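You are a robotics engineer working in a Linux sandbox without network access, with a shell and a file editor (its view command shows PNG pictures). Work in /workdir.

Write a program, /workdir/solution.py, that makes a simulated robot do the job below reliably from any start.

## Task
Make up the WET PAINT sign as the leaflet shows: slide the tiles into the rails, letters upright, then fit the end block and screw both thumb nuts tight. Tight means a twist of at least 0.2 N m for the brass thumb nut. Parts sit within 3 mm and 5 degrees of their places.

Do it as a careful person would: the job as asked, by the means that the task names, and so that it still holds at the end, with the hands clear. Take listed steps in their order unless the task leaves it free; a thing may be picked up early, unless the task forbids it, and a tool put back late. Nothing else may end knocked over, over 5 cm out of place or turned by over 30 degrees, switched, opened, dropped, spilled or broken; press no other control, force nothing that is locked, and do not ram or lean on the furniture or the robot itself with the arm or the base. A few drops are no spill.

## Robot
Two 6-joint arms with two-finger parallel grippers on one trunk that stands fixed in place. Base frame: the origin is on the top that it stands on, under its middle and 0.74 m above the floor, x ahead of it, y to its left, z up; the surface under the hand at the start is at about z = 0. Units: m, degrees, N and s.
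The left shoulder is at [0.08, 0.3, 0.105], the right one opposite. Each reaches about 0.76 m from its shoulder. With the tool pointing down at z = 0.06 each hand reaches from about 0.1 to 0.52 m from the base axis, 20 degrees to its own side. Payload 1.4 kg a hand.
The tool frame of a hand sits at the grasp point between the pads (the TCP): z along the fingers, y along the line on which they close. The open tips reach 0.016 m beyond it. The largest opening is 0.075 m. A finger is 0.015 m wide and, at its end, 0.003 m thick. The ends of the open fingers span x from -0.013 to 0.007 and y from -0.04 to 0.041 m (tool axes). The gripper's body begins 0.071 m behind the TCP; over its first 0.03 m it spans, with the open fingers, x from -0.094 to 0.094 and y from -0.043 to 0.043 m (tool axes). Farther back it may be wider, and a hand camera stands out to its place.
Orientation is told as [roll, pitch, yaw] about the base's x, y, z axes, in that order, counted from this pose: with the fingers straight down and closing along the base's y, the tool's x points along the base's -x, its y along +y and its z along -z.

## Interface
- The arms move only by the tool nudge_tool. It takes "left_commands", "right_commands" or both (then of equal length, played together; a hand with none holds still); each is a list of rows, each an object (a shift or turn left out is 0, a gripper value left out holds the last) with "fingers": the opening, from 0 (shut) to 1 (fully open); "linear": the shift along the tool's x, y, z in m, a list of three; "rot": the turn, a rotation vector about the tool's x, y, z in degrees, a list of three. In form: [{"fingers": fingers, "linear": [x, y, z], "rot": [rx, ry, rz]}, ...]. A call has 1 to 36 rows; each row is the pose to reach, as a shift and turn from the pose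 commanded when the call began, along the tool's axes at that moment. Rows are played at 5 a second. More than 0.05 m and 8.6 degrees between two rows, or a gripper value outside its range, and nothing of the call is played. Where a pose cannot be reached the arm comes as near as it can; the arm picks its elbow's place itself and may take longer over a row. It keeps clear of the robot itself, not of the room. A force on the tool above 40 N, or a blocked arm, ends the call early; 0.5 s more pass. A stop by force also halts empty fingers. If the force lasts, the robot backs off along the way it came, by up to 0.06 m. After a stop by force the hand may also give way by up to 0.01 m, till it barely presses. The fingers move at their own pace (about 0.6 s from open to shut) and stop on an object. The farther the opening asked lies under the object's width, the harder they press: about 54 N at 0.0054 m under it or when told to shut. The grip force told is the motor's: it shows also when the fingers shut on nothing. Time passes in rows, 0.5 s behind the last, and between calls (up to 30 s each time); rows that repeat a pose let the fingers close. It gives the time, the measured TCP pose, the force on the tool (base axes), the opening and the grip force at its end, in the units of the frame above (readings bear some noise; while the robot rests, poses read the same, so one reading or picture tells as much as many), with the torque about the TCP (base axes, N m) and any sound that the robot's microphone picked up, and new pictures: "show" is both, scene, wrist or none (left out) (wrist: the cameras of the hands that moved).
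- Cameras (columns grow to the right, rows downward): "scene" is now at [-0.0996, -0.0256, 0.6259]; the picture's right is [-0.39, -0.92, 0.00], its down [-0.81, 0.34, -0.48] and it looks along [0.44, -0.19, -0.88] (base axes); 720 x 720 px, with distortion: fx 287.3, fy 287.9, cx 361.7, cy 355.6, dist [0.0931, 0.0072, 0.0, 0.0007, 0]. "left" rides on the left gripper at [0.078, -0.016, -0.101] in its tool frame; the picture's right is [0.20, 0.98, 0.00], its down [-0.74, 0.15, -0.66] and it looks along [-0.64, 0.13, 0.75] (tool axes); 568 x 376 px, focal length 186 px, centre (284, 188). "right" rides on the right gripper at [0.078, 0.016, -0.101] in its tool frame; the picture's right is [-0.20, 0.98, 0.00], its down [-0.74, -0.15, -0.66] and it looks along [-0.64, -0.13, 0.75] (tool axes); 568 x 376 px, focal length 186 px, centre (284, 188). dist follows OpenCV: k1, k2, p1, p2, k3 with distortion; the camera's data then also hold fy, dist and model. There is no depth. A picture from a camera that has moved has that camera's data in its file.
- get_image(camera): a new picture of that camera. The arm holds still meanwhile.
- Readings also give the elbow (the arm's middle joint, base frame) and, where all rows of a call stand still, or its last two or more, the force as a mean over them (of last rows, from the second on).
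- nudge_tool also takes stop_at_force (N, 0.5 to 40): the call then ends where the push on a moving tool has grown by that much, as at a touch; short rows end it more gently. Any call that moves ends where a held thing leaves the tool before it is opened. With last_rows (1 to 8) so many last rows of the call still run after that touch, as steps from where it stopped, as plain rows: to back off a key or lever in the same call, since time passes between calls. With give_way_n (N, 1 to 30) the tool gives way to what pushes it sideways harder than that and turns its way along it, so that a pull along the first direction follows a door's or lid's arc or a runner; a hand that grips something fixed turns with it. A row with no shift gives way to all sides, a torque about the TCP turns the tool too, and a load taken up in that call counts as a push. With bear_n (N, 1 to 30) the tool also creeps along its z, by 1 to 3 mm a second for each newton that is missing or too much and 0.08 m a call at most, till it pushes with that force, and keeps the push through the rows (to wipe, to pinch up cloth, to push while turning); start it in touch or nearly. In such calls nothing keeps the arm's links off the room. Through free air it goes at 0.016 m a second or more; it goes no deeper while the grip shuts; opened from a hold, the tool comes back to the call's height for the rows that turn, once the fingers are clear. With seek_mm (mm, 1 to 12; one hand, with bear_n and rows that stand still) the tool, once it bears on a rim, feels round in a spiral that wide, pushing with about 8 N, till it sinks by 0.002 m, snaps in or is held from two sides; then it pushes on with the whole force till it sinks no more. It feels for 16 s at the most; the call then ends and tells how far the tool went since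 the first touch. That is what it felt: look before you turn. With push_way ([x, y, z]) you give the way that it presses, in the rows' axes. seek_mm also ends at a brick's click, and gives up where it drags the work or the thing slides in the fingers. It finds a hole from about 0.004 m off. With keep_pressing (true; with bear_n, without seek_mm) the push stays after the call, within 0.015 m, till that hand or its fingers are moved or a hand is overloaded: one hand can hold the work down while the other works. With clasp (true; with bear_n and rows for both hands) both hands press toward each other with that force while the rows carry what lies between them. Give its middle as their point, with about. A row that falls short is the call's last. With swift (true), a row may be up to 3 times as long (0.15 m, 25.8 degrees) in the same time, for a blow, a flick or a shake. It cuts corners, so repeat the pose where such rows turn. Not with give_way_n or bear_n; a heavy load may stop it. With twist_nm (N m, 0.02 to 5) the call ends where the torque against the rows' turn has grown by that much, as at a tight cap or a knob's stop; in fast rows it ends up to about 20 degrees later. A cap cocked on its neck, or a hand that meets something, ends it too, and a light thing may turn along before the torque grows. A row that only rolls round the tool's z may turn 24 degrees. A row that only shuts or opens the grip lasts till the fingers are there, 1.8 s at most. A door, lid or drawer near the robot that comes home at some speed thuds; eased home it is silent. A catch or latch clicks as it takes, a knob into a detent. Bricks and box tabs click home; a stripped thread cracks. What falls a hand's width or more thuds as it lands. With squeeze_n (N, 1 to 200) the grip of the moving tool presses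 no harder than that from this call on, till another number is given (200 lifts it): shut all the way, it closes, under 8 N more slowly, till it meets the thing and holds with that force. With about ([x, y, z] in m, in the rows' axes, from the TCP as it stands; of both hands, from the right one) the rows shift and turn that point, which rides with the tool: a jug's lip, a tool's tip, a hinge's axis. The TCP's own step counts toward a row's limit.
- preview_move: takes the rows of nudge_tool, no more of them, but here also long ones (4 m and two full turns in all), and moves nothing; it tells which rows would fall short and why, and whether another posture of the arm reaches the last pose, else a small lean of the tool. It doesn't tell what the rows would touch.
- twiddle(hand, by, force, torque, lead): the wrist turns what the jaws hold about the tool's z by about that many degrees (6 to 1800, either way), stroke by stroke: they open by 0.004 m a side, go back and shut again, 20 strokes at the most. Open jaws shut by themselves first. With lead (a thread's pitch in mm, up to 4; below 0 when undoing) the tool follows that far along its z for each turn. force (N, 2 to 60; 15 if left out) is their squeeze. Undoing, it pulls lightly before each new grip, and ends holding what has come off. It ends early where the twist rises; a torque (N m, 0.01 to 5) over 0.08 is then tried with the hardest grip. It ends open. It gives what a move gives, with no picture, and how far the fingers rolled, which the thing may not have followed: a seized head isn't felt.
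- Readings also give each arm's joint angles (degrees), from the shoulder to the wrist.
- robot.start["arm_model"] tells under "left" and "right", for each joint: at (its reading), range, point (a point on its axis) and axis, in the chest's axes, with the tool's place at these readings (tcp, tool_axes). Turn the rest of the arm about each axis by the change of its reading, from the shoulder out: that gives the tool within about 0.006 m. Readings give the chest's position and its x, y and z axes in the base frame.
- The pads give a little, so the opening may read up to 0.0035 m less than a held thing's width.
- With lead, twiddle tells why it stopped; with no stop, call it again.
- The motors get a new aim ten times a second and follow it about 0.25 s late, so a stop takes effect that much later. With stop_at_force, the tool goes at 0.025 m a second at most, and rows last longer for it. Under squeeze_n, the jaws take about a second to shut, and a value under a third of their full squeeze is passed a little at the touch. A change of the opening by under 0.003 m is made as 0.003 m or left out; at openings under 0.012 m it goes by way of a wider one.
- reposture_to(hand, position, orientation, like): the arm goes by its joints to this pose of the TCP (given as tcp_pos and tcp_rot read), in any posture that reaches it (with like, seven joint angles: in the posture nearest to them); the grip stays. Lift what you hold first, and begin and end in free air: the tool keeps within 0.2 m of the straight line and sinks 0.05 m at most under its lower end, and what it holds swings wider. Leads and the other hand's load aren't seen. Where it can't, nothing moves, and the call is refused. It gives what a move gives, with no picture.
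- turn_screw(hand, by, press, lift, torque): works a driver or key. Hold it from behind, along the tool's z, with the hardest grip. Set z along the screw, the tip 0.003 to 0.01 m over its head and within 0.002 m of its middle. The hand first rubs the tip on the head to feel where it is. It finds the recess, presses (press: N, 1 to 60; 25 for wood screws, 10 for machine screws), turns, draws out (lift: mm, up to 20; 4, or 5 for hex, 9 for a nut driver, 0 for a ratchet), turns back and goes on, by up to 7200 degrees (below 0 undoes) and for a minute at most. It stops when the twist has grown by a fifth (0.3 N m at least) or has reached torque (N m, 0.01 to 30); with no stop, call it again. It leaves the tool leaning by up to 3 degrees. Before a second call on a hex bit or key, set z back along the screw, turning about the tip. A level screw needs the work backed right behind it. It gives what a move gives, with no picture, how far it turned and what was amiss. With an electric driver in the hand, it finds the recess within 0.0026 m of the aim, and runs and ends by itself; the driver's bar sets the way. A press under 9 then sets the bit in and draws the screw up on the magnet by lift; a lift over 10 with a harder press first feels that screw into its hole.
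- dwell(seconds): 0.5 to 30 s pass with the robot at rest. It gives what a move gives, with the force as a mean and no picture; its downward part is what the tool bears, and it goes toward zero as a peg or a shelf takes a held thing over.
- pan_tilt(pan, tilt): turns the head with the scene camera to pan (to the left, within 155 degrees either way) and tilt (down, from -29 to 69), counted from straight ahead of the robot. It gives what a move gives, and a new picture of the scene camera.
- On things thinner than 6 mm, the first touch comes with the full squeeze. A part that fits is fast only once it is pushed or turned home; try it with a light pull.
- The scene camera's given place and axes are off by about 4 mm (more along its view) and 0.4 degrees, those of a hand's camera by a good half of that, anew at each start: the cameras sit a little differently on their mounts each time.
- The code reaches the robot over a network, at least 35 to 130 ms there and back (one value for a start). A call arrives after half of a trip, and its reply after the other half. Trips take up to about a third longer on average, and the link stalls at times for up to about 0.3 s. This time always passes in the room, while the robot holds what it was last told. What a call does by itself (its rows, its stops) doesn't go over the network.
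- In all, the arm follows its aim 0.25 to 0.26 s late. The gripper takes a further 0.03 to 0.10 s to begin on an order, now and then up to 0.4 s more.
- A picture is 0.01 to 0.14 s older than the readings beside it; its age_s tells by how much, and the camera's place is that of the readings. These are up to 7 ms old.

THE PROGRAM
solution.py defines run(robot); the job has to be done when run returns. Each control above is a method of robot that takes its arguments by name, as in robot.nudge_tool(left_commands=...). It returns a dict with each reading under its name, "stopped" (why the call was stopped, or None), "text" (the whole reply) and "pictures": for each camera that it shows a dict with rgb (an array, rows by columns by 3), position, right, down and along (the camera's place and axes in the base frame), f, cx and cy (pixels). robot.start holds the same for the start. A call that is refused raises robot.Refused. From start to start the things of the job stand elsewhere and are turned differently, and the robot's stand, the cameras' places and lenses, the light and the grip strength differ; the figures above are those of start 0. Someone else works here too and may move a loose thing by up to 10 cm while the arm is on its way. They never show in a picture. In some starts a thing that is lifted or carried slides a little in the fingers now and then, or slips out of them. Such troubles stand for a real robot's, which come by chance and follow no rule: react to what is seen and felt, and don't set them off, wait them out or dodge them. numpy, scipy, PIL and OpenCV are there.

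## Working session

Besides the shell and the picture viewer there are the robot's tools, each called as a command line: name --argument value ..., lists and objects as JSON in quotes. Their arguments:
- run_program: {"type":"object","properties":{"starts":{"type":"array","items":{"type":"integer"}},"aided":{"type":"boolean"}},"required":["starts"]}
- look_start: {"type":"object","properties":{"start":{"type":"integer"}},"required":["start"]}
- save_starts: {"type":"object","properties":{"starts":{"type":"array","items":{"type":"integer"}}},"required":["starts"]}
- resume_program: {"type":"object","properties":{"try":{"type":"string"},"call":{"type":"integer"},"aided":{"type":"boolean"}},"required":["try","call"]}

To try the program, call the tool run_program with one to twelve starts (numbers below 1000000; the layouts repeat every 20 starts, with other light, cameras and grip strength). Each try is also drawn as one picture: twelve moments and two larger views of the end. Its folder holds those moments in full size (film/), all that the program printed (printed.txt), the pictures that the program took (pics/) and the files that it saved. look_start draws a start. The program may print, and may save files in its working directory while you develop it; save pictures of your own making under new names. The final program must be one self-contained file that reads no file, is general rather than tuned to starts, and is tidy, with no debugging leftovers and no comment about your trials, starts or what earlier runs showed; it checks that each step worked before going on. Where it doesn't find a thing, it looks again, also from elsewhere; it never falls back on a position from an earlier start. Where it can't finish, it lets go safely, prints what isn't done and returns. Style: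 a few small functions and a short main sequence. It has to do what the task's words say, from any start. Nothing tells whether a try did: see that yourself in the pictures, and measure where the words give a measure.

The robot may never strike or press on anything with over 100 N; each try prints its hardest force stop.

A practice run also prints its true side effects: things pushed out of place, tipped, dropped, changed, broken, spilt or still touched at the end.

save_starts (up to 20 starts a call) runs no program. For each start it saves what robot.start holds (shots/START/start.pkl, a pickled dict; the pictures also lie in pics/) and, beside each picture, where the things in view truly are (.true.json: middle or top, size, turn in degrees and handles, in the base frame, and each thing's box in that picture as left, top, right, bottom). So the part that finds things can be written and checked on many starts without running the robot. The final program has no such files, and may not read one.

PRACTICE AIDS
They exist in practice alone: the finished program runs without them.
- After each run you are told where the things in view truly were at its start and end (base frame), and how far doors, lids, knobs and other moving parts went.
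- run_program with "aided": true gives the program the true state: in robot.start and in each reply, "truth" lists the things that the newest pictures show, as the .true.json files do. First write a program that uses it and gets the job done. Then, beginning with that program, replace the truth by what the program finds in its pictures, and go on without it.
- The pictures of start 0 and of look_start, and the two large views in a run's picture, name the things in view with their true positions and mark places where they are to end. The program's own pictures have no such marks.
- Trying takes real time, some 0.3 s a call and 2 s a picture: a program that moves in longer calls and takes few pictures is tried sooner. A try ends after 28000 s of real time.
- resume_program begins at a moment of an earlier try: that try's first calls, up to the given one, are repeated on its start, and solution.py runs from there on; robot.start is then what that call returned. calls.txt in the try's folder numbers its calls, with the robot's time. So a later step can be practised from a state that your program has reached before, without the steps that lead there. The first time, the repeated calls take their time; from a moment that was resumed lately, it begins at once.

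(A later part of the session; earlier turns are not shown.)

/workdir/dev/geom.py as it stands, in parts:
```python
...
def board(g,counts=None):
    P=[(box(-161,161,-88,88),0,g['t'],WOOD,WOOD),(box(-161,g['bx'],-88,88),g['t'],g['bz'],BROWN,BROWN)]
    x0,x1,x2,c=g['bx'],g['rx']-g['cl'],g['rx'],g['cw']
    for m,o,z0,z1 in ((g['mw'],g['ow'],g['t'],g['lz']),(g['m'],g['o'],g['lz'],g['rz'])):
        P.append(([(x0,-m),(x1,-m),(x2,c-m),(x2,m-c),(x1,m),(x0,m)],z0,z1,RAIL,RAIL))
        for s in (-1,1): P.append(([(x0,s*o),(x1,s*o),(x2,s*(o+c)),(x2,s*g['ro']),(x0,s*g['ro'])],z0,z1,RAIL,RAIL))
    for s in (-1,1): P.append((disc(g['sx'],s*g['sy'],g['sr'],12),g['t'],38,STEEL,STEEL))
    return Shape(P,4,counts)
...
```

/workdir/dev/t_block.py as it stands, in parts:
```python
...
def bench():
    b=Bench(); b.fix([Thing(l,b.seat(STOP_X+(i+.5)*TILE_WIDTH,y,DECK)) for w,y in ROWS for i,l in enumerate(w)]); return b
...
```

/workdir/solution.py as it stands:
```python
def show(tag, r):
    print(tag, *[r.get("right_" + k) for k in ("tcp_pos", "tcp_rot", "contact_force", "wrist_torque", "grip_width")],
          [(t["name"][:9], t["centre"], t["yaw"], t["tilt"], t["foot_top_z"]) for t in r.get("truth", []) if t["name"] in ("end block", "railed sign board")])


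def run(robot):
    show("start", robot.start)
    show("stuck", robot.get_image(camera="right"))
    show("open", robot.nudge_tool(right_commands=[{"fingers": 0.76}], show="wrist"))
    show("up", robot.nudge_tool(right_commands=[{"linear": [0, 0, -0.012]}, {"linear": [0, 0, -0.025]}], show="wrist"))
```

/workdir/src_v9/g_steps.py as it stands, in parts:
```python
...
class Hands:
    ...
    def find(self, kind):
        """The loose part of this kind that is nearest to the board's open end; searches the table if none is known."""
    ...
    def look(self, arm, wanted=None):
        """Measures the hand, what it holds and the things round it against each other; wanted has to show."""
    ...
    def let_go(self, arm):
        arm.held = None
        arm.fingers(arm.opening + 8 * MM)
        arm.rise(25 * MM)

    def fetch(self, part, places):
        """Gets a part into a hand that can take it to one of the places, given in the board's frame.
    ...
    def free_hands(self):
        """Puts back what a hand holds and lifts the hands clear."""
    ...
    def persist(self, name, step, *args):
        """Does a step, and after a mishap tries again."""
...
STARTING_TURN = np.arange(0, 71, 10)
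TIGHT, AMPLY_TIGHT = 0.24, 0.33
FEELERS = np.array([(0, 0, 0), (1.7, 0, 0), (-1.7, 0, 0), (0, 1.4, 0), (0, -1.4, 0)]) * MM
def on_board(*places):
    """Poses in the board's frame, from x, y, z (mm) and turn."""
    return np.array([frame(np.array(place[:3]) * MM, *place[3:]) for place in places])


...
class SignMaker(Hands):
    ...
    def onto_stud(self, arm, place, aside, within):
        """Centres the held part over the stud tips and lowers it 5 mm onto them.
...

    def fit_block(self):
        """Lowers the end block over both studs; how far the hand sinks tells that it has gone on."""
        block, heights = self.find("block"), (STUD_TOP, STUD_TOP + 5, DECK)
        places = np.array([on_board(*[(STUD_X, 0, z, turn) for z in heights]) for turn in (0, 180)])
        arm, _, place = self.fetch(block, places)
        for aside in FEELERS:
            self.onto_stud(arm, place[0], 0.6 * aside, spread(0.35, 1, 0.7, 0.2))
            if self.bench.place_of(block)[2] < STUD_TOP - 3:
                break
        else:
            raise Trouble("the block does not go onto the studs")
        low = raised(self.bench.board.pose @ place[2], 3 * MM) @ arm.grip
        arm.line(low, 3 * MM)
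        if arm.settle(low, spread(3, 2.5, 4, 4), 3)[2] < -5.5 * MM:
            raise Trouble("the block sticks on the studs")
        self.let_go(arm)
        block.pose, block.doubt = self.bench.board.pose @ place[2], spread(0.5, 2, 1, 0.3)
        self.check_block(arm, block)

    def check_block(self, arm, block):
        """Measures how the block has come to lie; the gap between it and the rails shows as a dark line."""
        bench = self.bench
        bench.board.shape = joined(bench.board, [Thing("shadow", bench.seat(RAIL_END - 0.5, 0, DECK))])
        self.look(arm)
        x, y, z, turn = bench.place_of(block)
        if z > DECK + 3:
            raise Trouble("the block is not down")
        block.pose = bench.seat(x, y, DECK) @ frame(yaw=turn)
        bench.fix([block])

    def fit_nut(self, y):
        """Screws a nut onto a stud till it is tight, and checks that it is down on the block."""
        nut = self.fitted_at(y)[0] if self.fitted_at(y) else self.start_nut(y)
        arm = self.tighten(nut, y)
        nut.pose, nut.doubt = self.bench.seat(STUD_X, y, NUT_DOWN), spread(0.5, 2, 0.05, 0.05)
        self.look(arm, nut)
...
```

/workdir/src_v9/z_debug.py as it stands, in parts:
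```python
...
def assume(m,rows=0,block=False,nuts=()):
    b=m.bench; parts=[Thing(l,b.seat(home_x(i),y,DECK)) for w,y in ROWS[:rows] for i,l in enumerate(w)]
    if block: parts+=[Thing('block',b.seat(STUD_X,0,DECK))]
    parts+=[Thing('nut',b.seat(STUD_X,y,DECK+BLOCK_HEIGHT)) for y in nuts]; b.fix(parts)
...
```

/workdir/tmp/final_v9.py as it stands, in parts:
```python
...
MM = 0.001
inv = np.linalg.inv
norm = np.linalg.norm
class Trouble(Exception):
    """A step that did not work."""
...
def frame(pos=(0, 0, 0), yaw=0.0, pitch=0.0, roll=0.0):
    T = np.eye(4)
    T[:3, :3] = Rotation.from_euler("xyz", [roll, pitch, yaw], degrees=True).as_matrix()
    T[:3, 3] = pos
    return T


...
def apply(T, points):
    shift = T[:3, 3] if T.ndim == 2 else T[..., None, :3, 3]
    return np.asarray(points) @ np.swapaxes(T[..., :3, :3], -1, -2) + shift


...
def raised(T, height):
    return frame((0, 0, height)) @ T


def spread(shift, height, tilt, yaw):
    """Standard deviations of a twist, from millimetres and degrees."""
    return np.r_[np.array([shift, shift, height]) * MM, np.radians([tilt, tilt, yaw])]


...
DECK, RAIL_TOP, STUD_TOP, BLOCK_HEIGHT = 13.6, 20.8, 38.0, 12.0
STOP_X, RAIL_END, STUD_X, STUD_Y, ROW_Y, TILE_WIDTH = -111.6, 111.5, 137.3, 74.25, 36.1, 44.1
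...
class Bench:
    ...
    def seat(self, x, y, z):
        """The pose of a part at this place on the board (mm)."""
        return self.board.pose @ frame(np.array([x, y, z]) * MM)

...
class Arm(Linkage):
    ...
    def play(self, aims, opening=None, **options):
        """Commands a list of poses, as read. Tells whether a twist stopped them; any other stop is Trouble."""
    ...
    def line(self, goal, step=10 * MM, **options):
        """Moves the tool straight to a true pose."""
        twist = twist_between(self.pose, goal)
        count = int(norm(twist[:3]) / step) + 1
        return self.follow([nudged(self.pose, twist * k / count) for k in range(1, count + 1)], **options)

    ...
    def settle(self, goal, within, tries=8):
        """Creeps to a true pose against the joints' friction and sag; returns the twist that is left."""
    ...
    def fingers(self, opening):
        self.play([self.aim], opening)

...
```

resume_program --try "063_start712" --call 553 --aided true

```text
start 712: the program ran to its end; ended at 861 s after 3 calls; force stops 0; side effects: none; picture: runs/066_start712/film.png
truly, at the start (base frame, m): railed sign board middle [0.357, -0.235, 0.019], turned -114.0 degrees; diamond tile middle [0.447, 0.086, 0.011], turned -96.0 degrees; letter w tile middle [0.442, -0.481, 0.011], turned -91.0 degrees; letter e tile middle [0.371, 0.185, 0.011], turned -96.0 degrees; letter t tile middle [0.276, 0.105, 0.011], turned -96.0 degrees; diamond tile middle [0.355, -0.555, 0.011], turned -91.0 degrees; letter p tile middle [0.286, 0.195, 0.011], turned -96.0 degrees; letter a tile middle [0.441, -0.556, 0.011], turned -91.0 degrees; letter i tile middle [0.457, 0.175, 0.011], turned -96.0 degrees; letter n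 tile middle [0.361, 0.096, 0.011], turned -96.0 degrees; letter t tile middle [0.356, -0.48, 0.011], turned -91.0 degrees; end block middle [0.384, -0.632, 0.01], turned -91.0 degrees; brass thumb nut middle [0.289, -0.488, 0.011], turned 160.0 degrees; brass thumb nut middle [0.107, -0.448, 0.007], turned 60.0 degrees; end block tray middle [0.355, -0.558, 0.007], turned -91.0 degrees; tile tray middle [0.366, 0.14, 0.007], turned -96.0 degrees
truly, at the end (base frame, m): railed sign board middle [0.357, -0.236, 0.019], turned -115.0 degrees; diamond tile middle [0.353, -0.33, 0.021], turned -115.0 degrees; letter w tile middle [0.408, -0.21, 0.021], turned -115.0 degrees; letter e tile middle [0.39, -0.25, 0.021], turned -115.0 degrees; letter t tile middle [0.288, -0.301, 0.021], turned -115.0 degrees; diamond tile middle [0.427, -0.17, 0.021], turned -115.0 degrees; letter p tile middle [0.361, -0.14, 0.021], turned -115.0 degrees; letter a tile middle [0.343, -0.18, 0.021], turned -115.0 degrees; letter i tile middle [0.324, -0.22, 0.021], turned -115.0 degrees; letter n tile middle [0.306, -0.26, 0.021], turned -115.0 degrees; letter t tile middle [0.372, -0.29, 0.021], turned -115.0 degrees; end block middle [0.3, -0.361, 0.033], turned -114.0 degrees; brass thumb nut middle [0.289, -0.488, 0.011], turned 160.0 degrees; brass thumb nut middle [0.107, -0.448, 0.007], turned 60.0 degrees; end block tray middle [0.355, -0.558, 0.007], turned -91.0 degrees; wet paint sign leaflet middle [0.628, -0.22, 0.133], turned -90.0 degrees
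start [0.2999, -0.3601, 0.0478] [-0.3, -8.3, -24.9] [0.9, -1.7, 7.6] [0.07, 0.03, 0.12] 0.048 [('railed si', [0.357, -0.236, 0.019], -115.0, 0, [0.0, 0.038]), ('end block', [0.3, -0.361, 0.033], -114.0, 9, [0.014, 0.052])]
stuck None None None None None [('railed si', [0.357, -0.236, 0.019], -115.0, 0, [0.0, 0.038]), ('end block', [0.3, -0.361, 0.033], -114.0, 9, [0.014, 0.052])]
open [0.2998, -0.3604, 0.0483] [-0.2, -8.3, -25.0] [0.5, -0.3, 0.5] [0.0, 0.05, 0.01] 0.057 [('railed si', [0.357, -0.236, 0.019], -115.0, 0, [0.0, 0.038]), ('end block', [0.3, -0.361, 0.033], -114.0, 9, [0.014, 0.052])]
up [0.2944, -0.3584, 0.0647] [-0.5, -7.3, -25.4] [1.1, -0.3, -2.0] [0.01, -0.05, 0.02] 0.057 [('railed si', [0.357, -0.236, 0.019], -115.0, 0, [0.0, 0.038]), ('end block', [0.3, -0.361, 0.033], -114.0, 9, [0.014, 0.052])]
```

```bash
cd /workdir && cp tmp/final_v9.py solution.py && python3 - <<'EOF'
p='src/g_steps.py'; s=open(p).read()
a=s.index('    def fit_block(self):'); b=s.index('    def check_block(self')
s=s[:a]+'''    def fit_block(self):
        """Lowers the end block over both studs and lets it slide down them."""
        block, heights = self.find("block"), (STUD_TOP, STUD_TOP + 5, DECK + 3)
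        places = np.array([on_board(*[(STUD_X, 0, z, turn) for z in heights]) for turn in (0, 180)])
        arm, _, (tips, above, low) = self.fetch(block, places)
        for aside in FEELERS:
            self.onto_stud(arm, tips, 0.6 * aside, spread(0.35, 1, 0.7, 0.2))
            if self.onto_both_studs(arm):
                arm.line(self.bench.board.pose @ low @ arm.grip, 3 * MM)
                if arm.settle(self.bench.board.pose @ low @ arm.grip, spread(3, 2.5, 4, 4), 3)[2] > -5.5 * MM:
                    break
                self.look(arm)
            arm.line(self.bench.board.pose @ above @ arm.grip, 3 * MM)
        else:
            raise Trouble("the block does not go onto the studs")
        self.let_go(arm)
        block.pose, block.doubt = self.bench.board.pose @ raised(low, -3 * MM), spread(0.5, 2, 1, 0.3)
        self.check_block(arm, block)

    def studs_in(self, arm):
        """Where across the board a stud is in the held block; an end that rests on a stud tips it in the fingers."""
        self.look(arm)
        holes = apply(inv(self.bench.board.pose) @ arm.held.pose, np.outer((-1, 1), (0, STUD_Y * MM, 0))) / MM
        return holes[holes[:, 2] < STUD_TOP - 2.5, 1]

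    def onto_both_studs(self, arm):
        """Tells whether both studs are in the block. With one in, it first swings the block to and fro about that."""
        entered = self.studs_in(arm)
        if len(entered) == 1:
            pivot = self.bench.seat(STUD_X, entered[0], DECK)
            arm.play([pivot @ frame(yaw=turn) @ inv(pivot) @ arm.aim for turn in SWIVEL])
            entered = self.studs_in(arm)
        return len(entered) == 2

'''+s[b:]
s=s.replace("""TIGHT, AMPLY_TIGHT =""","""SWIVEL = 2 * np.sin(np.linspace(0, 2 * np.pi, 36))
TIGHT, AMPLY_TIGHT =""")
open(p,'w').write(s)
EOF
cat > src/z_holes.py <<'EOF'

_si=SignMaker.studs_in
def _sin(self,arm):
    r=_si(self,arm)
    h=apply(inv(self.bench.board.pose)@arm.held.pose,np.outer((-1,1),(0,STUD_Y*MM,0)))/MM
    if norm(arm.held.pose@(0,STUD_Y*MM,0,1)-(arm.pose@arm.last_view.mount)[:,3])<norm(arm.held.pose@(0,-STUD_Y*MM,0,1)-(arm.pose@arm.last_view.mount)[:,3]): h=h[::-1]
    tr=[(t['tilt'],t['foot_top_z']) for t in _T[1] or [] if t['name']=='end block']
    print('  HOLES near',np.r_[h[0,0]-STUD_X,abs(h[0,1])-STUD_Y,h[0,2]-STUD_TOP],'far',np.r_[h[1,0]-STUD_X,h[1,2]-STUD_TOP],'in',len(r),tr)
    return r
SignMaker.studs_in=_sin
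EOF
cat > src/z_blk.py <<'EOF'

def _run(robot):
    m = SignMaker(robot); assume(m,2); m.bench.board.pose=frame(yaw=YAW)
    m.persist("finding the parts", m.calibrate)
    places = np.array([on_board(*[(STUD_X, 0, z, turn) for z in (STUD_TOP, STUD_TOP + 5, DECK + 3)]) for turn in (0, 180)])
    arm, _, (tips, above, low) = m.fetch(m.find("block"), places)
    for end,off in TRIALS:
        print('TRIAL',end,off)
        pv=frame((0,end*STUD_Y*MM,0))
        m.onto_stud(arm, tips@pv@frame(yaw=off)@inv(pv), np.zeros(3), spread(0.35, 1, 0.7, 0.2))
        m.onto_both_studs(arm)
        arm.line(m.bench.board.pose @ above @ arm.grip, 3 * MM)
    m.free_hands()
EOF
cat > src/z_mode.py <<'EOF'
YAW=-114; TRIALS=[(0,0),(0,0),(1,.7),(-1,.7),(1,-.7),(-1,-.7),(0,0),(0,0)]
EOF
./mk.sh z_debug.py z_holes.py z_mode.py z_blk.py; sed -n '462,478p' runs/063_start712/calls.txt | awk '{printf "%s %s %s | ", $1,$2,substr($4,1,5)}'
```

```text
1798 solution.py
462 734.3 nudge | 463 736.4 nudge | 464 737.6 nudge | 465 737.8 get_i | 466 740.8 nudge | 467 740.9 previ | 468 742.0 nudge | 469 742.1 previ | 470 746.5 nudge | 471 746.7 get_i | 472 748.1 nudge | 473 748.3 get_i | 474 749.5 nudge | 475 750.7 nudge | 476 751.6 nudge | 477 753.1 nudge | 478 754.1 nudge | 
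```

```bash
cd /workdir && ls && cat mk.sh && wc -l src/*.py && cat src/z_mode.py src/z_blk.py src/z_holes.py
```

```text
__pycache__
build.sh
dev
mk.sh
pics
runs
shots
solution.py
src
src_v1
src_v2
src_v3
src_v4
src_v5
src_v6
src_v7
src_v8
src_v9
src_wip1
src_wip2
start0
tmp
#!/bin/bash
cd /workdir; ./build.sh a_geometry.py b_parts.py c_vision.py d_find.py e_arm.py f_plan.py g_steps.py "$@"; python3 -m py_compile solution.py && wc -l solution.py
    89 src/a_geometry.py
   182 src/b_parts.py
   153 src/c_vision.py
   230 src/d_find.py
   404 src/e_arm.py
   100 src/f_plan.py
   504 src/g_steps.py
    18 src/x_data.py
   100 src/x_exp.py
     9 src/x_fric.py
     8 src/x_nut.py
    24 src/x_prev.py
     7 src/y_quiet.py
    13 src/z_blk.py
   112 src/z_debug.py
    18 src/z_drop.py
    41 src/z_exp.py
    10 src/z_holes.py
     9 src/z_lies.py
     1 src/z_mode.py
    24 src/z_res.py
    18 src/z_short.py
    17 src/z_t.py
    27 src/z_tip.py
  2118 total
YAW=-114; TRIALS=[(0,0),(0,0),(1,.7),(-1,.7),(1,-.7),(-1,-.7),(0,0),(0,0)]

def _run(robot):
    m = SignMaker(robot); assume(m,2); m.bench.board.pose=frame(yaw=YAW)
    m.persist("finding the parts", m.calibrate)
    places = np.array([on_board(*[(STUD_X, 0, z, turn) for z in (STUD_TOP, STUD_TOP + 5, DECK + 3)]) for turn in (0, 180)])
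    arm, _, (tips, above, low) = m.fetch(m.find("block"), places)
    for end,off in TRIALS:
        print('TRIAL',end,off)
        pv=frame((0,end*STUD_Y*MM,0))
        m.onto_stud(arm, tips@pv@frame(yaw=off)@inv(pv), np.zeros(3), spread(0.35, 1, 0.7, 0.2))
        m.onto_both_studs(arm)
        arm.line(m.bench.board.pose @ above @ arm.grip, 3 * MM)
    m.free_hands()

_si=SignMaker.studs_in
def _sin(self,arm):
    r=_si(self,arm)
    h=apply(inv(self.bench.board.pose)@arm.held.pose,np.outer((-1,1),(0,STUD_Y*MM,0)))/MM
    if norm(arm.held.pose@(0,STUD_Y*MM,0,1)-(arm.pose@arm.last_view.mount)[:,3])<norm(arm.held.pose@(0,-STUD_Y*MM,0,1)-(arm.pose@arm.last_view.mount)[:,3]): h=h[::-1]
    tr=[(t['tilt'],t['foot_top_z']) for t in _T[1] or [] if t['name']=='end block']
    print('  HOLES near',np.r_[h[0,0]-STUD_X,abs(h[0,1])-STUD_Y,h[0,2]-STUD_TOP],'far',np.r_[h[1,0]-STUD_X,h[1,2]-STUD_TOP],'in',len(r),tr)
    return r
SignMaker.studs_in=_sin
```

```bash
cd /workdir && cat src/g_steps.py
```

```text
# ---------------------------------------------------------------- seeing and handling

MEETING, NUT_OPENING = (0.3, 0, 0.22), 42 * MM
# For a fallen nut: the lean of the hand about its x, the height of the finger tips (mm), the turns that look alike.
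TIPS = {"upturned nut": (40, 5.5, range(0, 360, 30)), "standing nut": (30, 9, [0])}


class Hands:
    """Looks for parts, picks them up and passes them on."""

    def __init__(self, robot):
        self.robot, self.bench = robot, Bench()
        self.arms = [Arm(robot, "left"), Arm(robot, "right")]
        self.belief, self.setbacks = Belief(self.arms), 0
        self.mishaps = Trouble, robot.Refused, ValueError

    def survey(self):
        for arm in self.arms:
            arm.park()
        reply = self.robot.pan_tilt(pan=(0, -20, 20)[self.setbacks % 3], tilt=62)
        self.bench.survey(View(reply["pictures"]["scene"]))
        self.belief.drop_things()
        for arm in self.arms:
            arm.obstacles = self.bench.leaflets

    def calibrate(self):
        """Finds everything, and learns the errors of both arms afresh from a few views of the board."""
        self.belief = Belief(self.arms)
        self.survey()
        for arm in self.arms:
            x, y = self.bench.board.pose[:2, 3] - arm.base
            swing = min(arm.inward * np.degrees(np.arctan2(y, x)), 45) - 3 * self.setbacks
            for less, radius, height, roll in ((0, 0.25, 0.11, 0), (5, 0.36, 0.09, -45), (40, 0.28, 0.1, 70)):
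                posts = [arm.around(swing - less, radius - back, height, arm.inward * roll) for back in (0, 0.06)]
                arm.travel(min(posts, key=lambda T: cramping(T, arm.obstacles)), opening=FULL_OPENING)
                self.look(arm, None if less else self.bench.board)
            arm.park()

    def other(self, arm):
        return self.arms[1 - self.arms.index(arm)]

    def loose(self, kind):
        return [part for part in self.bench.loose if part.kind == kind]

    def find(self, kind):
        """The loose part of this kind that is nearest to the board's open end; searches the table if none is known."""
        sweeps = list(itertools.product(self.arms[::-1], ((0, -90), (-40, 90), (-40, -90), (30, 90), (0, 0))))
        while not self.loose(kind):
            if not sweeps:
                raise Trouble(f"no {kind} part is to be found")
            arm, (swing, roll) = sweeps.pop(0)
            if kind in GLYPHS and self.loose("back"):
                self.turn_over(*self.loose("back"))
                self.survey()
            else:
                self.other(arm).park()
                arm.travel(arm.around(swing - 9 * self.setbacks, SWING_RADIUS, 0.15, roll), opening=FULL_OPENING)
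                self.bench.add_seen(self.look(arm))
        return min(self.loose(kind), key=lambda part: norm(part.pose[:3, 3] - self.bench.seat(STUD_X, 0, 0)[:3, 3]))

    def look(self, arm, wanted=None):
        """Measures the hand, what it holds and the things round it against each other; wanted has to show."""
        view = arm.view()
        near = [thing for thing in self.bench.things if thing is wanted or thing is not arm.held
                and apart(thing, view) < 0.25 + thing.shape.size.max() / 2]
        for part in (arm.held, wanted):
            if part and "nut" in part.kind:
                view.heed_glare(part)
        if arm.held:
            self.check_grip(arm, view, near)
        if not any(self.belief.measure(arm, view, near, wanted, effort) for effort in range(3)) and wanted:
            if wanted in self.bench.loose:
                self.bench.loose.remove(wanted)
            raise Trouble(f"the {wanted.kind} is not where it was")
        return view

    def check_grip(self, arm, view, scenery):
        """Measures how the held part sits in the fingers; a nut's small outline tells little of its depth."""
        part = arm.held
        share = 0.125 if "nut" in part.kind else 1
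        for doubt, reaches in ((2, (5, 3, 2, 2)), (6, (14, 10, 7, 5, 3, 2, 2))):
            arm.carry()
            fit(view, [part], scenery + [part], independent(EXACT, doubt * spread(1, share, share, 1)), reaches)
            if view.support([part], scenery + [part]) > LEAST_SUPPORT[part.kind]:
                arm.grip = inv(part.pose) @ arm.pose
                corners = np.array(list(itertools.product((-0.53, 0.53), (-0.52, 0.52), (0, 1)))) * part.shape.size
                view.solids.append((hull_planes(apply(inv(view.pose) @ part.pose, corners)), HAND, HAND))
                return
        arm.carry()
        raise Trouble(f"the {part.kind} sits badly in the hand")

    def pick(self, arm, part, grip, opening):
        planned = part.pose
        arm.travel(arm.leaned(raised(part.pose @ grip, 35 * MM)), opening=opening)
        self.look(arm, part)
        if (abs(twist_between(planned, part.pose)) > spread(20, 20, 20, 20)).any():
            raise Trouble(f"the {part.kind} has been moved")
        arm.line(raised(part.pose @ grip, 15 * MM))
        self.look(arm, part)
        arm.arrive(raised(part.pose @ grip, 12 * MM), spread(1.2, 2, 1, 1))
        arm.arrive(part.pose @ grip, spread(1.2, 1, 1, 1), 4, 6 * MM)
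        arm.fingers(0)
        if abs(part.shape.size[:2] - arm.opening).min() > 4 * MM:
            raise Trouble(f"the fingers missed the {part.kind}")
        arm.held, arm.grip, arm.came_from = part, inv(part.pose) @ arm.pose, part.pose
        arm.rise(15 * MM)

    def set_down(self, arm, spot):
        part = arm.held
        arm.travel(arm.leaned(raised(spot @ arm.grip, 20 * MM)))
        self.look(arm)
        arm.line(raised(spot @ arm.grip, -2 * MM), 4 * MM)
        if part.pose[2, 3] > spot[2, 3] + 6 * MM:
            raise Trouble(f"something is in the way of the {part.kind}")
        part.pose, part.doubt = frame((*part.pose[:2, 3], spot[2, 3]), yaw_of(part.pose)), level(6, 3)
        self.let_go(arm)

    def let_go(self, arm):
        arm.held = None
        arm.fingers(arm.opening + 8 * MM)
        arm.rise(25 * MM)

    def fetch(self, part, places):
        """Gets a part into a hand that can take it to one of the places, given in the board's frame.

        Returns the arm, the grip that was planned and the place.
        """
        if self.setbacks and part.kind in STOCK:
            self.inspect(part, places)
        for _ in range(3):
            goals = self.bench.board.pose @ places
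            arm, grip, opening, goal = plan_move(self.arms, self.bench.things, part, goals, self.setbacks)
            self.pick(arm, part, grip, opening)
            if np.ndim(goal) == 0:
                return arm, grip, places[goal]
            self.set_down(arm, goal)
        raise Trouble(f"the {part.kind} cannot be brought to the board")

    def turn_over(self, back):
        """Passes a tile that lies face down to the other hand in the air, and lays it down face up."""
        meetings = [[frame(MEETING, roll=roll) @ frame(yaw=turn)] for roll in (-90, 90) for turn in (-90, 90)]
        giver, _, place = self.fetch(back, inv(self.bench.board.pose) @ meetings)
        giver.travel(self.bench.board.pose @ place[0] @ giver.grip)
        taker, tile = self.other(giver), Thing("blank", back.pose @ frame((0, 0, back.shape.size[2]), pitch=180))
        grips, leans = grips_of((0, 180), 0)
        grip = grips[np.argmin(taker.strain(tile.pose @ grips) + leans)]
        spots = free_spots(back, self.bench.things)[:, 1]
        spot = spots[np.argmin(taker.strain(spots @ grip) + norm(spots[:, :3, 3] - MEETING, axis=1))]
        taker.travel(tile.pose @ frame((0, 0, 50 * MM)) @ grip, opening=FULL_OPENING)
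        taker.line(tile.pose @ grip)
        taker.settle(tile.pose @ grip, spread(1.5, 1.5, 2, 2))
        taker.held, taker.grip, taker.came_from = tile, grip, spot
        taker.fingers(0)
        giver.held = None
        giver.fingers(FULL_OPENING)
        giver.line(back.pose @ frame((0, 0, 50 * MM)) @ giver.grip)
        giver.park()
        self.set_down(taker, spot)

    def inspect(self, part, places):
        """Looks closely at how a part lies. A fallen nut is tipped onto its next side, and has to be found anew."""
        arm, grip, _, _ = plan_move(self.arms, self.bench.things, part, self.bench.board.pose @ places, self.setbacks)
        arm.travel(arm.leaned(raised(part.pose @ grip, 45 * MM)), opening=FULL_OPENING)
        view = self.look(arm)
        if part.kind == "nut":
            view.heed_glare(part)
        found = how_it_lies(view, part, self.bench.things)
        if found.kind != part.kind:
            self.bench.loose[self.bench.loose.index(part)] = found
            self.tip_over(found)
            raise Trouble("the nut had fallen over")
        part.pose, part.doubt = found.pose, spread(2, 2, 2, 2)

    def tip_over(self, nut):
        """Takes a nut with the hand leaning one way, and sets it down with the hand leaning the other way."""
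        lean, above, turns = TIPS[nut.kind]
        others, choices = [t for t in self.bench.things if t is not nut], [*itertools.product((0, 15, 30), (90, 270))]
        grips = np.array([frame((0, 0, above * MM), roll=less - lean) @ frame(yaw=turn) for less, turn in choices])
        grips = grips @ frame((2 * MM, 0, FINGER_TIP)) @ DOWN
        sites = np.array([[raised(nut.pose, 15 * MM), nut.pose] @ frame(yaw=turn) for turn in turns])
        costs = strains(self.arms, sites, grips) + cramping(sites[:, 1:] @ grips, others)
        costs += chance(costs.shape, self.setbacks) + [less + 3 * (turn == 90) for less, turn in choices]
        arm, site, grip = easiest(self.arms, costs, sites, grips, NUT_OPENING)
        nut.pose, tipped = sites[site, 1], frame(roll=2 * lean - choices[grip][0])
        self.pick(arm, nut, grips[grip], NUT_OPENING)
        spots = free_spots(nut, others)[:, 1] @ raised(tipped, -apply(tipped, nut.shape.points)[:, 2].min())
        costs = arm.strain(spots @ arm.grip) + cramping(spots @ arm.grip, others)
        self.set_down(arm, spots[np.argmin(costs + norm(spots[:, :3, 3] - MEETING, axis=1))])

    def free_hands(self):
        """Puts back what a hand holds and lifts the hands clear."""
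        for arm in self.arms:
            if arm.came_from is None:
                arm.held = None
            if arm.held:
                with contextlib.suppress(*self.mishaps):
                    arm.rise(15 * MM)
                    self.set_down(arm, arm.came_from)
            if arm.held:
                with contextlib.suppress(*self.mishaps):
                    arm.line(raised(arm.pose, arm.came_from[2, 3] - arm.held.pose[2, 3]), 4 * MM)
            if not arm.parked:
                with contextlib.suppress(*self.mishaps):
                    self.let_go(arm)

    def recover(self):
        """Frees the hands and finds everything anew; after several setbacks it also measures the arms again."""
        self.free_hands()
        if self.setbacks == 4:
            self.calibrate()
        else:
            self.survey()

    def persist(self, name, step, *args):
        """Does a step, and after a mishap tries again."""
        for self.setbacks in range(7):
            try:
                if self.setbacks:
                    self.recover()
                return step(*args)
            except self.mishaps as mishap:
                print(f"{name}: {mishap}")
        raise Trouble(name)


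# ---------------------------------------------------------------- the steps of the leaflet

APRON_X, ENTERED_X, FINGER_GAP = 137, 77, 7
PITCH, NUT_CAUGHT, NUT_DOWN = 1.0, STUD_TOP - 6, DECK + BLOCK_HEIGHT
STARTING_TURN = np.arange(0, 71, 10)
SWIVEL = 2 * np.sin(np.linspace(0, 2 * np.pi, 36))
TIGHT, AMPLY_TIGHT = 0.24, 0.33
FEELERS = np.array([(0, 0, 0), (1.7, 0, 0), (-1.7, 0, 0), (0, 1.4, 0), (0, -1.4, 0)]) * MM


def on_board(*places):
    """Poses in the board's frame, from x, y, z (mm) and turn."""
    return np.array([frame(np.array(place[:3]) * MM, *place[3:]) for place in places])


def round_stud(y, height, turns):
    return on_board(*[(STUD_X, y, height, turn) for turn in turns])


def home_x(index):
    return STOP_X + (index + 0.5) * TILE_WIDTH


class SignMaker(Hands):
    def fitted_at(self, y):
        """The movable parts in the rail or on the stud at y."""
        return [part for part in self.bench.fitted if abs(self.bench.place_of(part)[1] - y) < 10]

    def shove_row(self, tiles, y, x):
        """Notes that the last of the tiles in a rail has pushed the others on, and how roughly that is known."""
        for tile in tiles[::-1]:
            x = min(x, self.bench.place_of(tile)[0])
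            tile.pose, tile.doubt = self.bench.seat(x, y, DECK), level(4, 2)
            x -= TILE_WIDTH

    def fit_tile(self, letter, y, index):
        """Slides a tile into its rail, far enough to leave room for the next."""
        tile, row = self.find(letter), self.fitted_at(y)
        end = max(ENTERED_X, home_x(index) + FINGER_GAP)
        x, side, _, turn = self.bench.place_of(tile)
        if abs(side - y) < 5 and abs(wrap(turn, SYMMETRY.get(letter, 360))) < 10 and 0 < x < APRON_X - 5:
            arm = self.push(row + [tile], y, end)
        else:
            way = on_board((APRON_X, y, DECK + 15), (APRON_X, y, DECK), (end, y, DECK))
            arm, grip, _ = self.fetch(tile, way[None])
            self.slide(arm, grip, y, end)
            self.shove_row(row, y, end + 3 - TILE_WIDTH - FINGER_GAP)
            self.shove_row([tile], y, end + 3)
        self.look(arm, tile)
        x, side, _, turn = self.bench.place_of(tile)
        if x > end + 9 or abs(side - y) > 2.5 or abs(turn) > 5:
            raise Trouble("the tile is not in its rail")
        self.bench.mount(tile)

    def slide(self, arm, grip, y, end):
        """Lays the held tile before the rail and slides it in between the loosened fingers."""
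        seat = self.bench.seat
        arm.travel(arm.leaned(seat(APRON_X, y, DECK + 30) @ arm.grip))
        self.look(arm, self.bench.board)
        arm.line(seat(APRON_X, y, DECK + 5) @ arm.grip)
        self.look(arm, self.bench.board)
        short = arm.settle(seat(APRON_X, y, DECK + 0.5) @ arm.grip, spread(0.9, 1, 1, 1))
        if (abs(short) > spread(2.5, 2.5, 4, 4)).any():
            raise Trouble("the tile does not come to lie before its rail")
        arm.held = None
        arm.fingers((TILE_WIDTH + 3.5) * MM)
        arm.line(seat(end, y, DECK + 0.5) @ grip, 6 * MM)
        arm.settle(seat(end, y, DECK + 0.5) @ grip, spread(4, 4, 4, 4), 2)
        arm.rise(25 * MM)

    def push(self, tiles, y, x):
        """Pushes the last of the tiles along its rail to x with shut fingers; returns the arm."""
        start, end = self.bench.place_of(tiles[-1])[0] + TILE_WIDTH / 2 + 14, x + TILE_WIDTH / 2 + 2
        way = on_board((start, y, DECK + 20), (start, y, DECK), (end, y, DECK))
        grips, leans = grips_of((90, 270), 5)
        sites = (self.bench.board.pose @ way)[None]
        costs = strains(self.arms, sites, grips) + leans + [[[arm.parked]] for arm in self.arms]
        arm, _, choice = easiest(self.arms, costs, sites, grips, 0)
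        grip = grips[choice]
        arm.travel(self.bench.board.pose @ way[0] @ grip, opening=0)
        self.look(arm, self.bench.board)
        arm.arrive(self.bench.board.pose @ way[1] @ grip, spread(1.5, 1, 1.5, 1.5), 4)
        arm.line(self.bench.board.pose @ way[2] @ grip, 4 * MM)
        arm.settle(self.bench.board.pose @ way[2] @ grip, spread(1.2, 2, 3, 3), 2)
        arm.line(self.bench.seat(end + 10, y, DECK + 25) @ grip)
        self.shove_row(tiles, y, x)
        return arm

    def pack_row(self, y):
        """Pushes a full row up to the fixed block."""
        row, more = self.fitted_at(y), 1.5
        for _ in range(3):
            arm = self.push(row, y, home_x(len(row) - 1) - more)
            for index, tile in enumerate(row):
                tile.pose = self.bench.seat(home_x(index), y, DECK)
            self.look(arm, row[-1])
            short = self.bench.place_of(row[-1])[0] - home_x(len(row) - 1)
            if short < 1.3:
                break
            more += min(short, 2.5)
        else:
            raise Trouble("the row does not go home")
        for index, tile in enumerate(row):
            tile.pose = self.bench.seat(home_x(index), y, DECK)
        self.bench.fix(row)

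    def onto_stud(self, arm, place, aside, within):
        """Centres the held part over the stud tips and lowers it 5 mm onto them.

        place is in the board's frame; aside shifts it along the tool's axes, to feel for the hole.
        """
        def goal(height):
            return raised(self.bench.board.pose @ place, height * MM) @ arm.grip @ frame(aside)

        arm.travel(arm.leaned(goal(12)))
        arm.resync()
        self.look(arm, self.bench.board)
        arm.line(goal(3))
        for _ in range(2):
            self.look(arm, self.bench.board)
            arm.settle(goal(1.5), within, 12)
        arm.settle(goal(-5), within, 5)

    def fit_block(self):
        """Lowers the end block over both studs and lets it slide down them."""
        block, heights = self.find("block"), (STUD_TOP, STUD_TOP + 5, DECK + 3)
        places = np.array([on_board(*[(STUD_X, 0, z, turn) for z in heights]) for turn in (0, 180)])
        arm, _, (tips, above, low) = self.fetch(block, places)
        for aside in FEELERS:
            self.onto_stud(arm, tips, 0.6 * aside, spread(0.35, 1, 0.7, 0.2))
            if self.onto_both_studs(arm):
                arm.line(self.bench.board.pose @ low @ arm.grip, 3 * MM)
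                if arm.settle(self.bench.board.pose @ low @ arm.grip, spread(3, 2.5, 4, 4), 3)[2] > -5.5 * MM:
                    break
                self.look(arm)
            arm.line(self.bench.board.pose @ above @ arm.grip, 3 * MM)
        else:
            raise Trouble("the block does not go onto the studs")
        self.let_go(arm)
        block.pose, block.doubt = self.bench.board.pose @ raised(low, -3 * MM), spread(0.5, 2, 1, 0.3)
        self.check_block(arm, block)

    def studs_in(self, arm):
        """Where across the board a stud is in the held block; an end that rests on a stud tips it in the fingers."""
        self.look(arm)
        holes = apply(inv(self.bench.board.pose) @ arm.held.pose, np.outer((-1, 1), (0, STUD_Y * MM, 0))) / MM
        return holes[holes[:, 2] < STUD_TOP - 2.5, 1]

    def onto_both_studs(self, arm):
        """Tells whether both studs are in the block. With one in, it first swings the block to and fro about that."""
        entered = self.studs_in(arm)
        if len(entered) == 1:
            pivot = self.bench.seat(STUD_X, entered[0], DECK)
            arm.play([pivot @ frame(yaw=turn) @ inv(pivot) @ arm.aim for turn in SWIVEL])
            entered = self.studs_in(arm)
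        return len(entered) == 2

    def check_block(self, arm, block):
        """Measures how the block has come to lie; the gap between it and the rails shows as a dark line."""
        bench = self.bench
        bench.board.shape = joined(bench.board, [Thing("shadow", bench.seat(RAIL_END - 0.5, 0, DECK))])
        self.look(arm)
        x, y, z, turn = bench.place_of(block)
        if z > DECK + 3:
            raise Trouble("the block is not down")
        block.pose = bench.seat(x, y, DECK) @ frame(yaw=turn)
        bench.fix([block])

    def fit_nut(self, y):
        """Screws a nut onto a stud till it is tight, and checks that it is down on the block."""
        nut = self.fitted_at(y)[0] if self.fitted_at(y) else self.start_nut(y)
        arm = self.tighten(nut, y)
        nut.pose, nut.doubt = self.bench.seat(STUD_X, y, NUT_DOWN), spread(0.5, 2, 0.05, 0.05)
        self.look(arm, nut)
        if self.bench.place_of(nut)[2] > NUT_DOWN + 2.5:
            raise Trouble("the nut is tight but not down")
        self.bench.fix([nut])

    def start_nut(self, y):
        """Sets a nut on its stud and turns it till the thread catches."""
        nut = self.find("nut")
        places = np.array([[*round_stud(y, STUD_TOP + 3, [turn]), *round_stud(y, STUD_TOP - 8, turn - STARTING_TURN)]
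                           for turn in range(0, 360, 30)])
        arm, _, place = self.fetch(nut, places)
        turns, origin = yaw_of(place[0]) - STARTING_TURN, arm.came_from
        for aside in FEELERS:
            self.onto_stud(arm, round_stud(y, STUD_TOP, turns)[0], aside, spread(0.4, 1, 1, 2))
            arm.came_from = None
            arm.follow(self.bench.board.pose @ round_stud(y, STUD_TOP - 8, turns[1:]) @ arm.grip)
            self.look(arm)
            if self.bench.place_of(nut)[2] < STUD_TOP - 3:
                self.bench.mount(nut)
                self.let_go(arm)
                return nut
            arm.follow(self.bench.board.pose @ round_stud(y, STUD_TOP - 2, turns[-2::-1]) @ arm.grip)
            arm.came_from = origin
        raise Trouble("the nut does not catch")

    def plan_strokes(self, y):
        """The arm, the grip and the turns of the longest easy stroke round a stud."""
        arcs = [start - np.linspace(0, span, 13) for span in (198, 160, 120, 80, 50) for start in range(0, 360, 15)]
        ways = [[*round_stud(y, STUD_TOP + 10, arc[:1]), *round_stud(y, NUT_CAUGHT - 3, arc)] for arc in arcs]
        sites = self.bench.board.pose @ np.array(ways)
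        grips, leans = grips_of([0], 5.5)
        costs = strains(self.arms, sites, grips) + leans + [[(200 - np.ptp(arc)) / 12] for arc in arcs]
        costs += chance(costs.shape, self.setbacks) + [[[arm.parked]] for arm in self.arms]
        arm, site, grip = easiest(self.arms, costs, sites, grips, NUT_OPENING, margin=(12 - self.setbacks) * MM)
        return arm, grips[grip], arcs[site]

    def tighten(self, nut, y):
        """Turns a nut stroke by stroke, till the wrist has twice felt that it is tight; returns the arm."""
        board, (arm, grip, arc) = self.bench.board, self.plan_strokes(y)
        height, frictions, wrung = np.clip(self.bench.place_of(nut)[2], NUT_DOWN, NUT_CAUGHT), [0.12], []
        arm.travel(board.pose @ round_stud(y, height + 18, arc)[0] @ grip, opening=NUT_OPENING)
        for _ in range(int(3600 / np.ptp(arc))):
            nut.pose, nut.doubt = self.bench.seat(STUD_X, y, height), spread(0.5, 1, 0.05, 0.05)
            self.look(arm, board)
            if self.turn_nut(arm, nut, board.pose @ round_stud(y, height, arc) @ grip):
                wrung.append(self.wring(arm, np.median(frictions)))
            else:
                frictions.append(arm.twist)
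            if sum(twist > np.median(frictions) + TIGHT for twist in wrung) >= 2:
                self.let_go(arm)
                return arm
            turned = wrap(arc[0] - yaw_of(inv(board.pose) @ arm.pose @ inv(grip)) - 100) + 100
            height = max(height - PITCH * turned / 360, NUT_DOWN)
            arm.fingers(NUT_OPENING)
            passed = arc[arc[0] - arc <= max(turned, 0) + 10]
            arm.follow(board.pose @ round_stud(y, height, passed[::-1]) @ grip, turn=6)
        raise Trouble("the nut does not get tight")

    def turn_nut(self, arm, nut, way):
        """Grips the nut and turns it along the way; tells whether it resisted before the end."""
        arm.arrive(way[0], spread(1.2, 1.2, 1.5, 3), 4)
        arm.fingers(0)
        if abs(arm.opening - nut.shape.size[0]) > 4 * MM:
            self.bench.fitted.remove(nut)
            raise Trouble("the nut is not on its stud")
        return arm.follow(way[1:], turn=6, twist_nm=0.22)

    def wring(self, arm, friction):
        """Turns on in small steps and returns the highest twist.

        It ends at an ample twist, at a slip once the nut is tight, or before the pads roll off the nut.
        """
        most, start = 0, arm.pose
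        for _ in range(14):
            if arm.barred:
                raise Trouble("the robot itself is in the way of the turn")
            if arm.inward * arm.joints[5] > arm.limits[5, 1] - np.radians(9):
                break
            arm.play([nudged(arm.aim, np.radians([0, 0, 0, 0, 0, -3]))] * 4)
            most = max(most, arm.twist)
            enough = TIGHT if arm.twist < most - 0.12 else AMPLY_TIGHT
            if most > friction + enough or norm(arm.pose[:2, 3] - start[:2, 3]) > 3.3 * MM:
                break
        return most


def run(robot):
    maker = SignMaker(robot)
    try:
        maker.persist("finding the parts", maker.calibrate)
        for word, y in ROWS:
            for index, letter in enumerate(word):
                maker.persist(f"tile {index + 1} of {word}", maker.fit_tile, letter, y, index)
            maker.persist(f"pushing {word} home", maker.pack_row, y)
        maker.persist("the end block", maker.fit_block)
        for y in (STUD_Y, -STUD_Y):
            maker.persist("a thumb nut", maker.fit_nut, y)
        print("The sign is made up.")
    except Trouble as step:
        print(f"Not done: {step} and what follows it.")
    maker.free_hands()
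    for arm in maker.arms:
        with contextlib.suppress(*maker.mishaps):
            arm.park()
```

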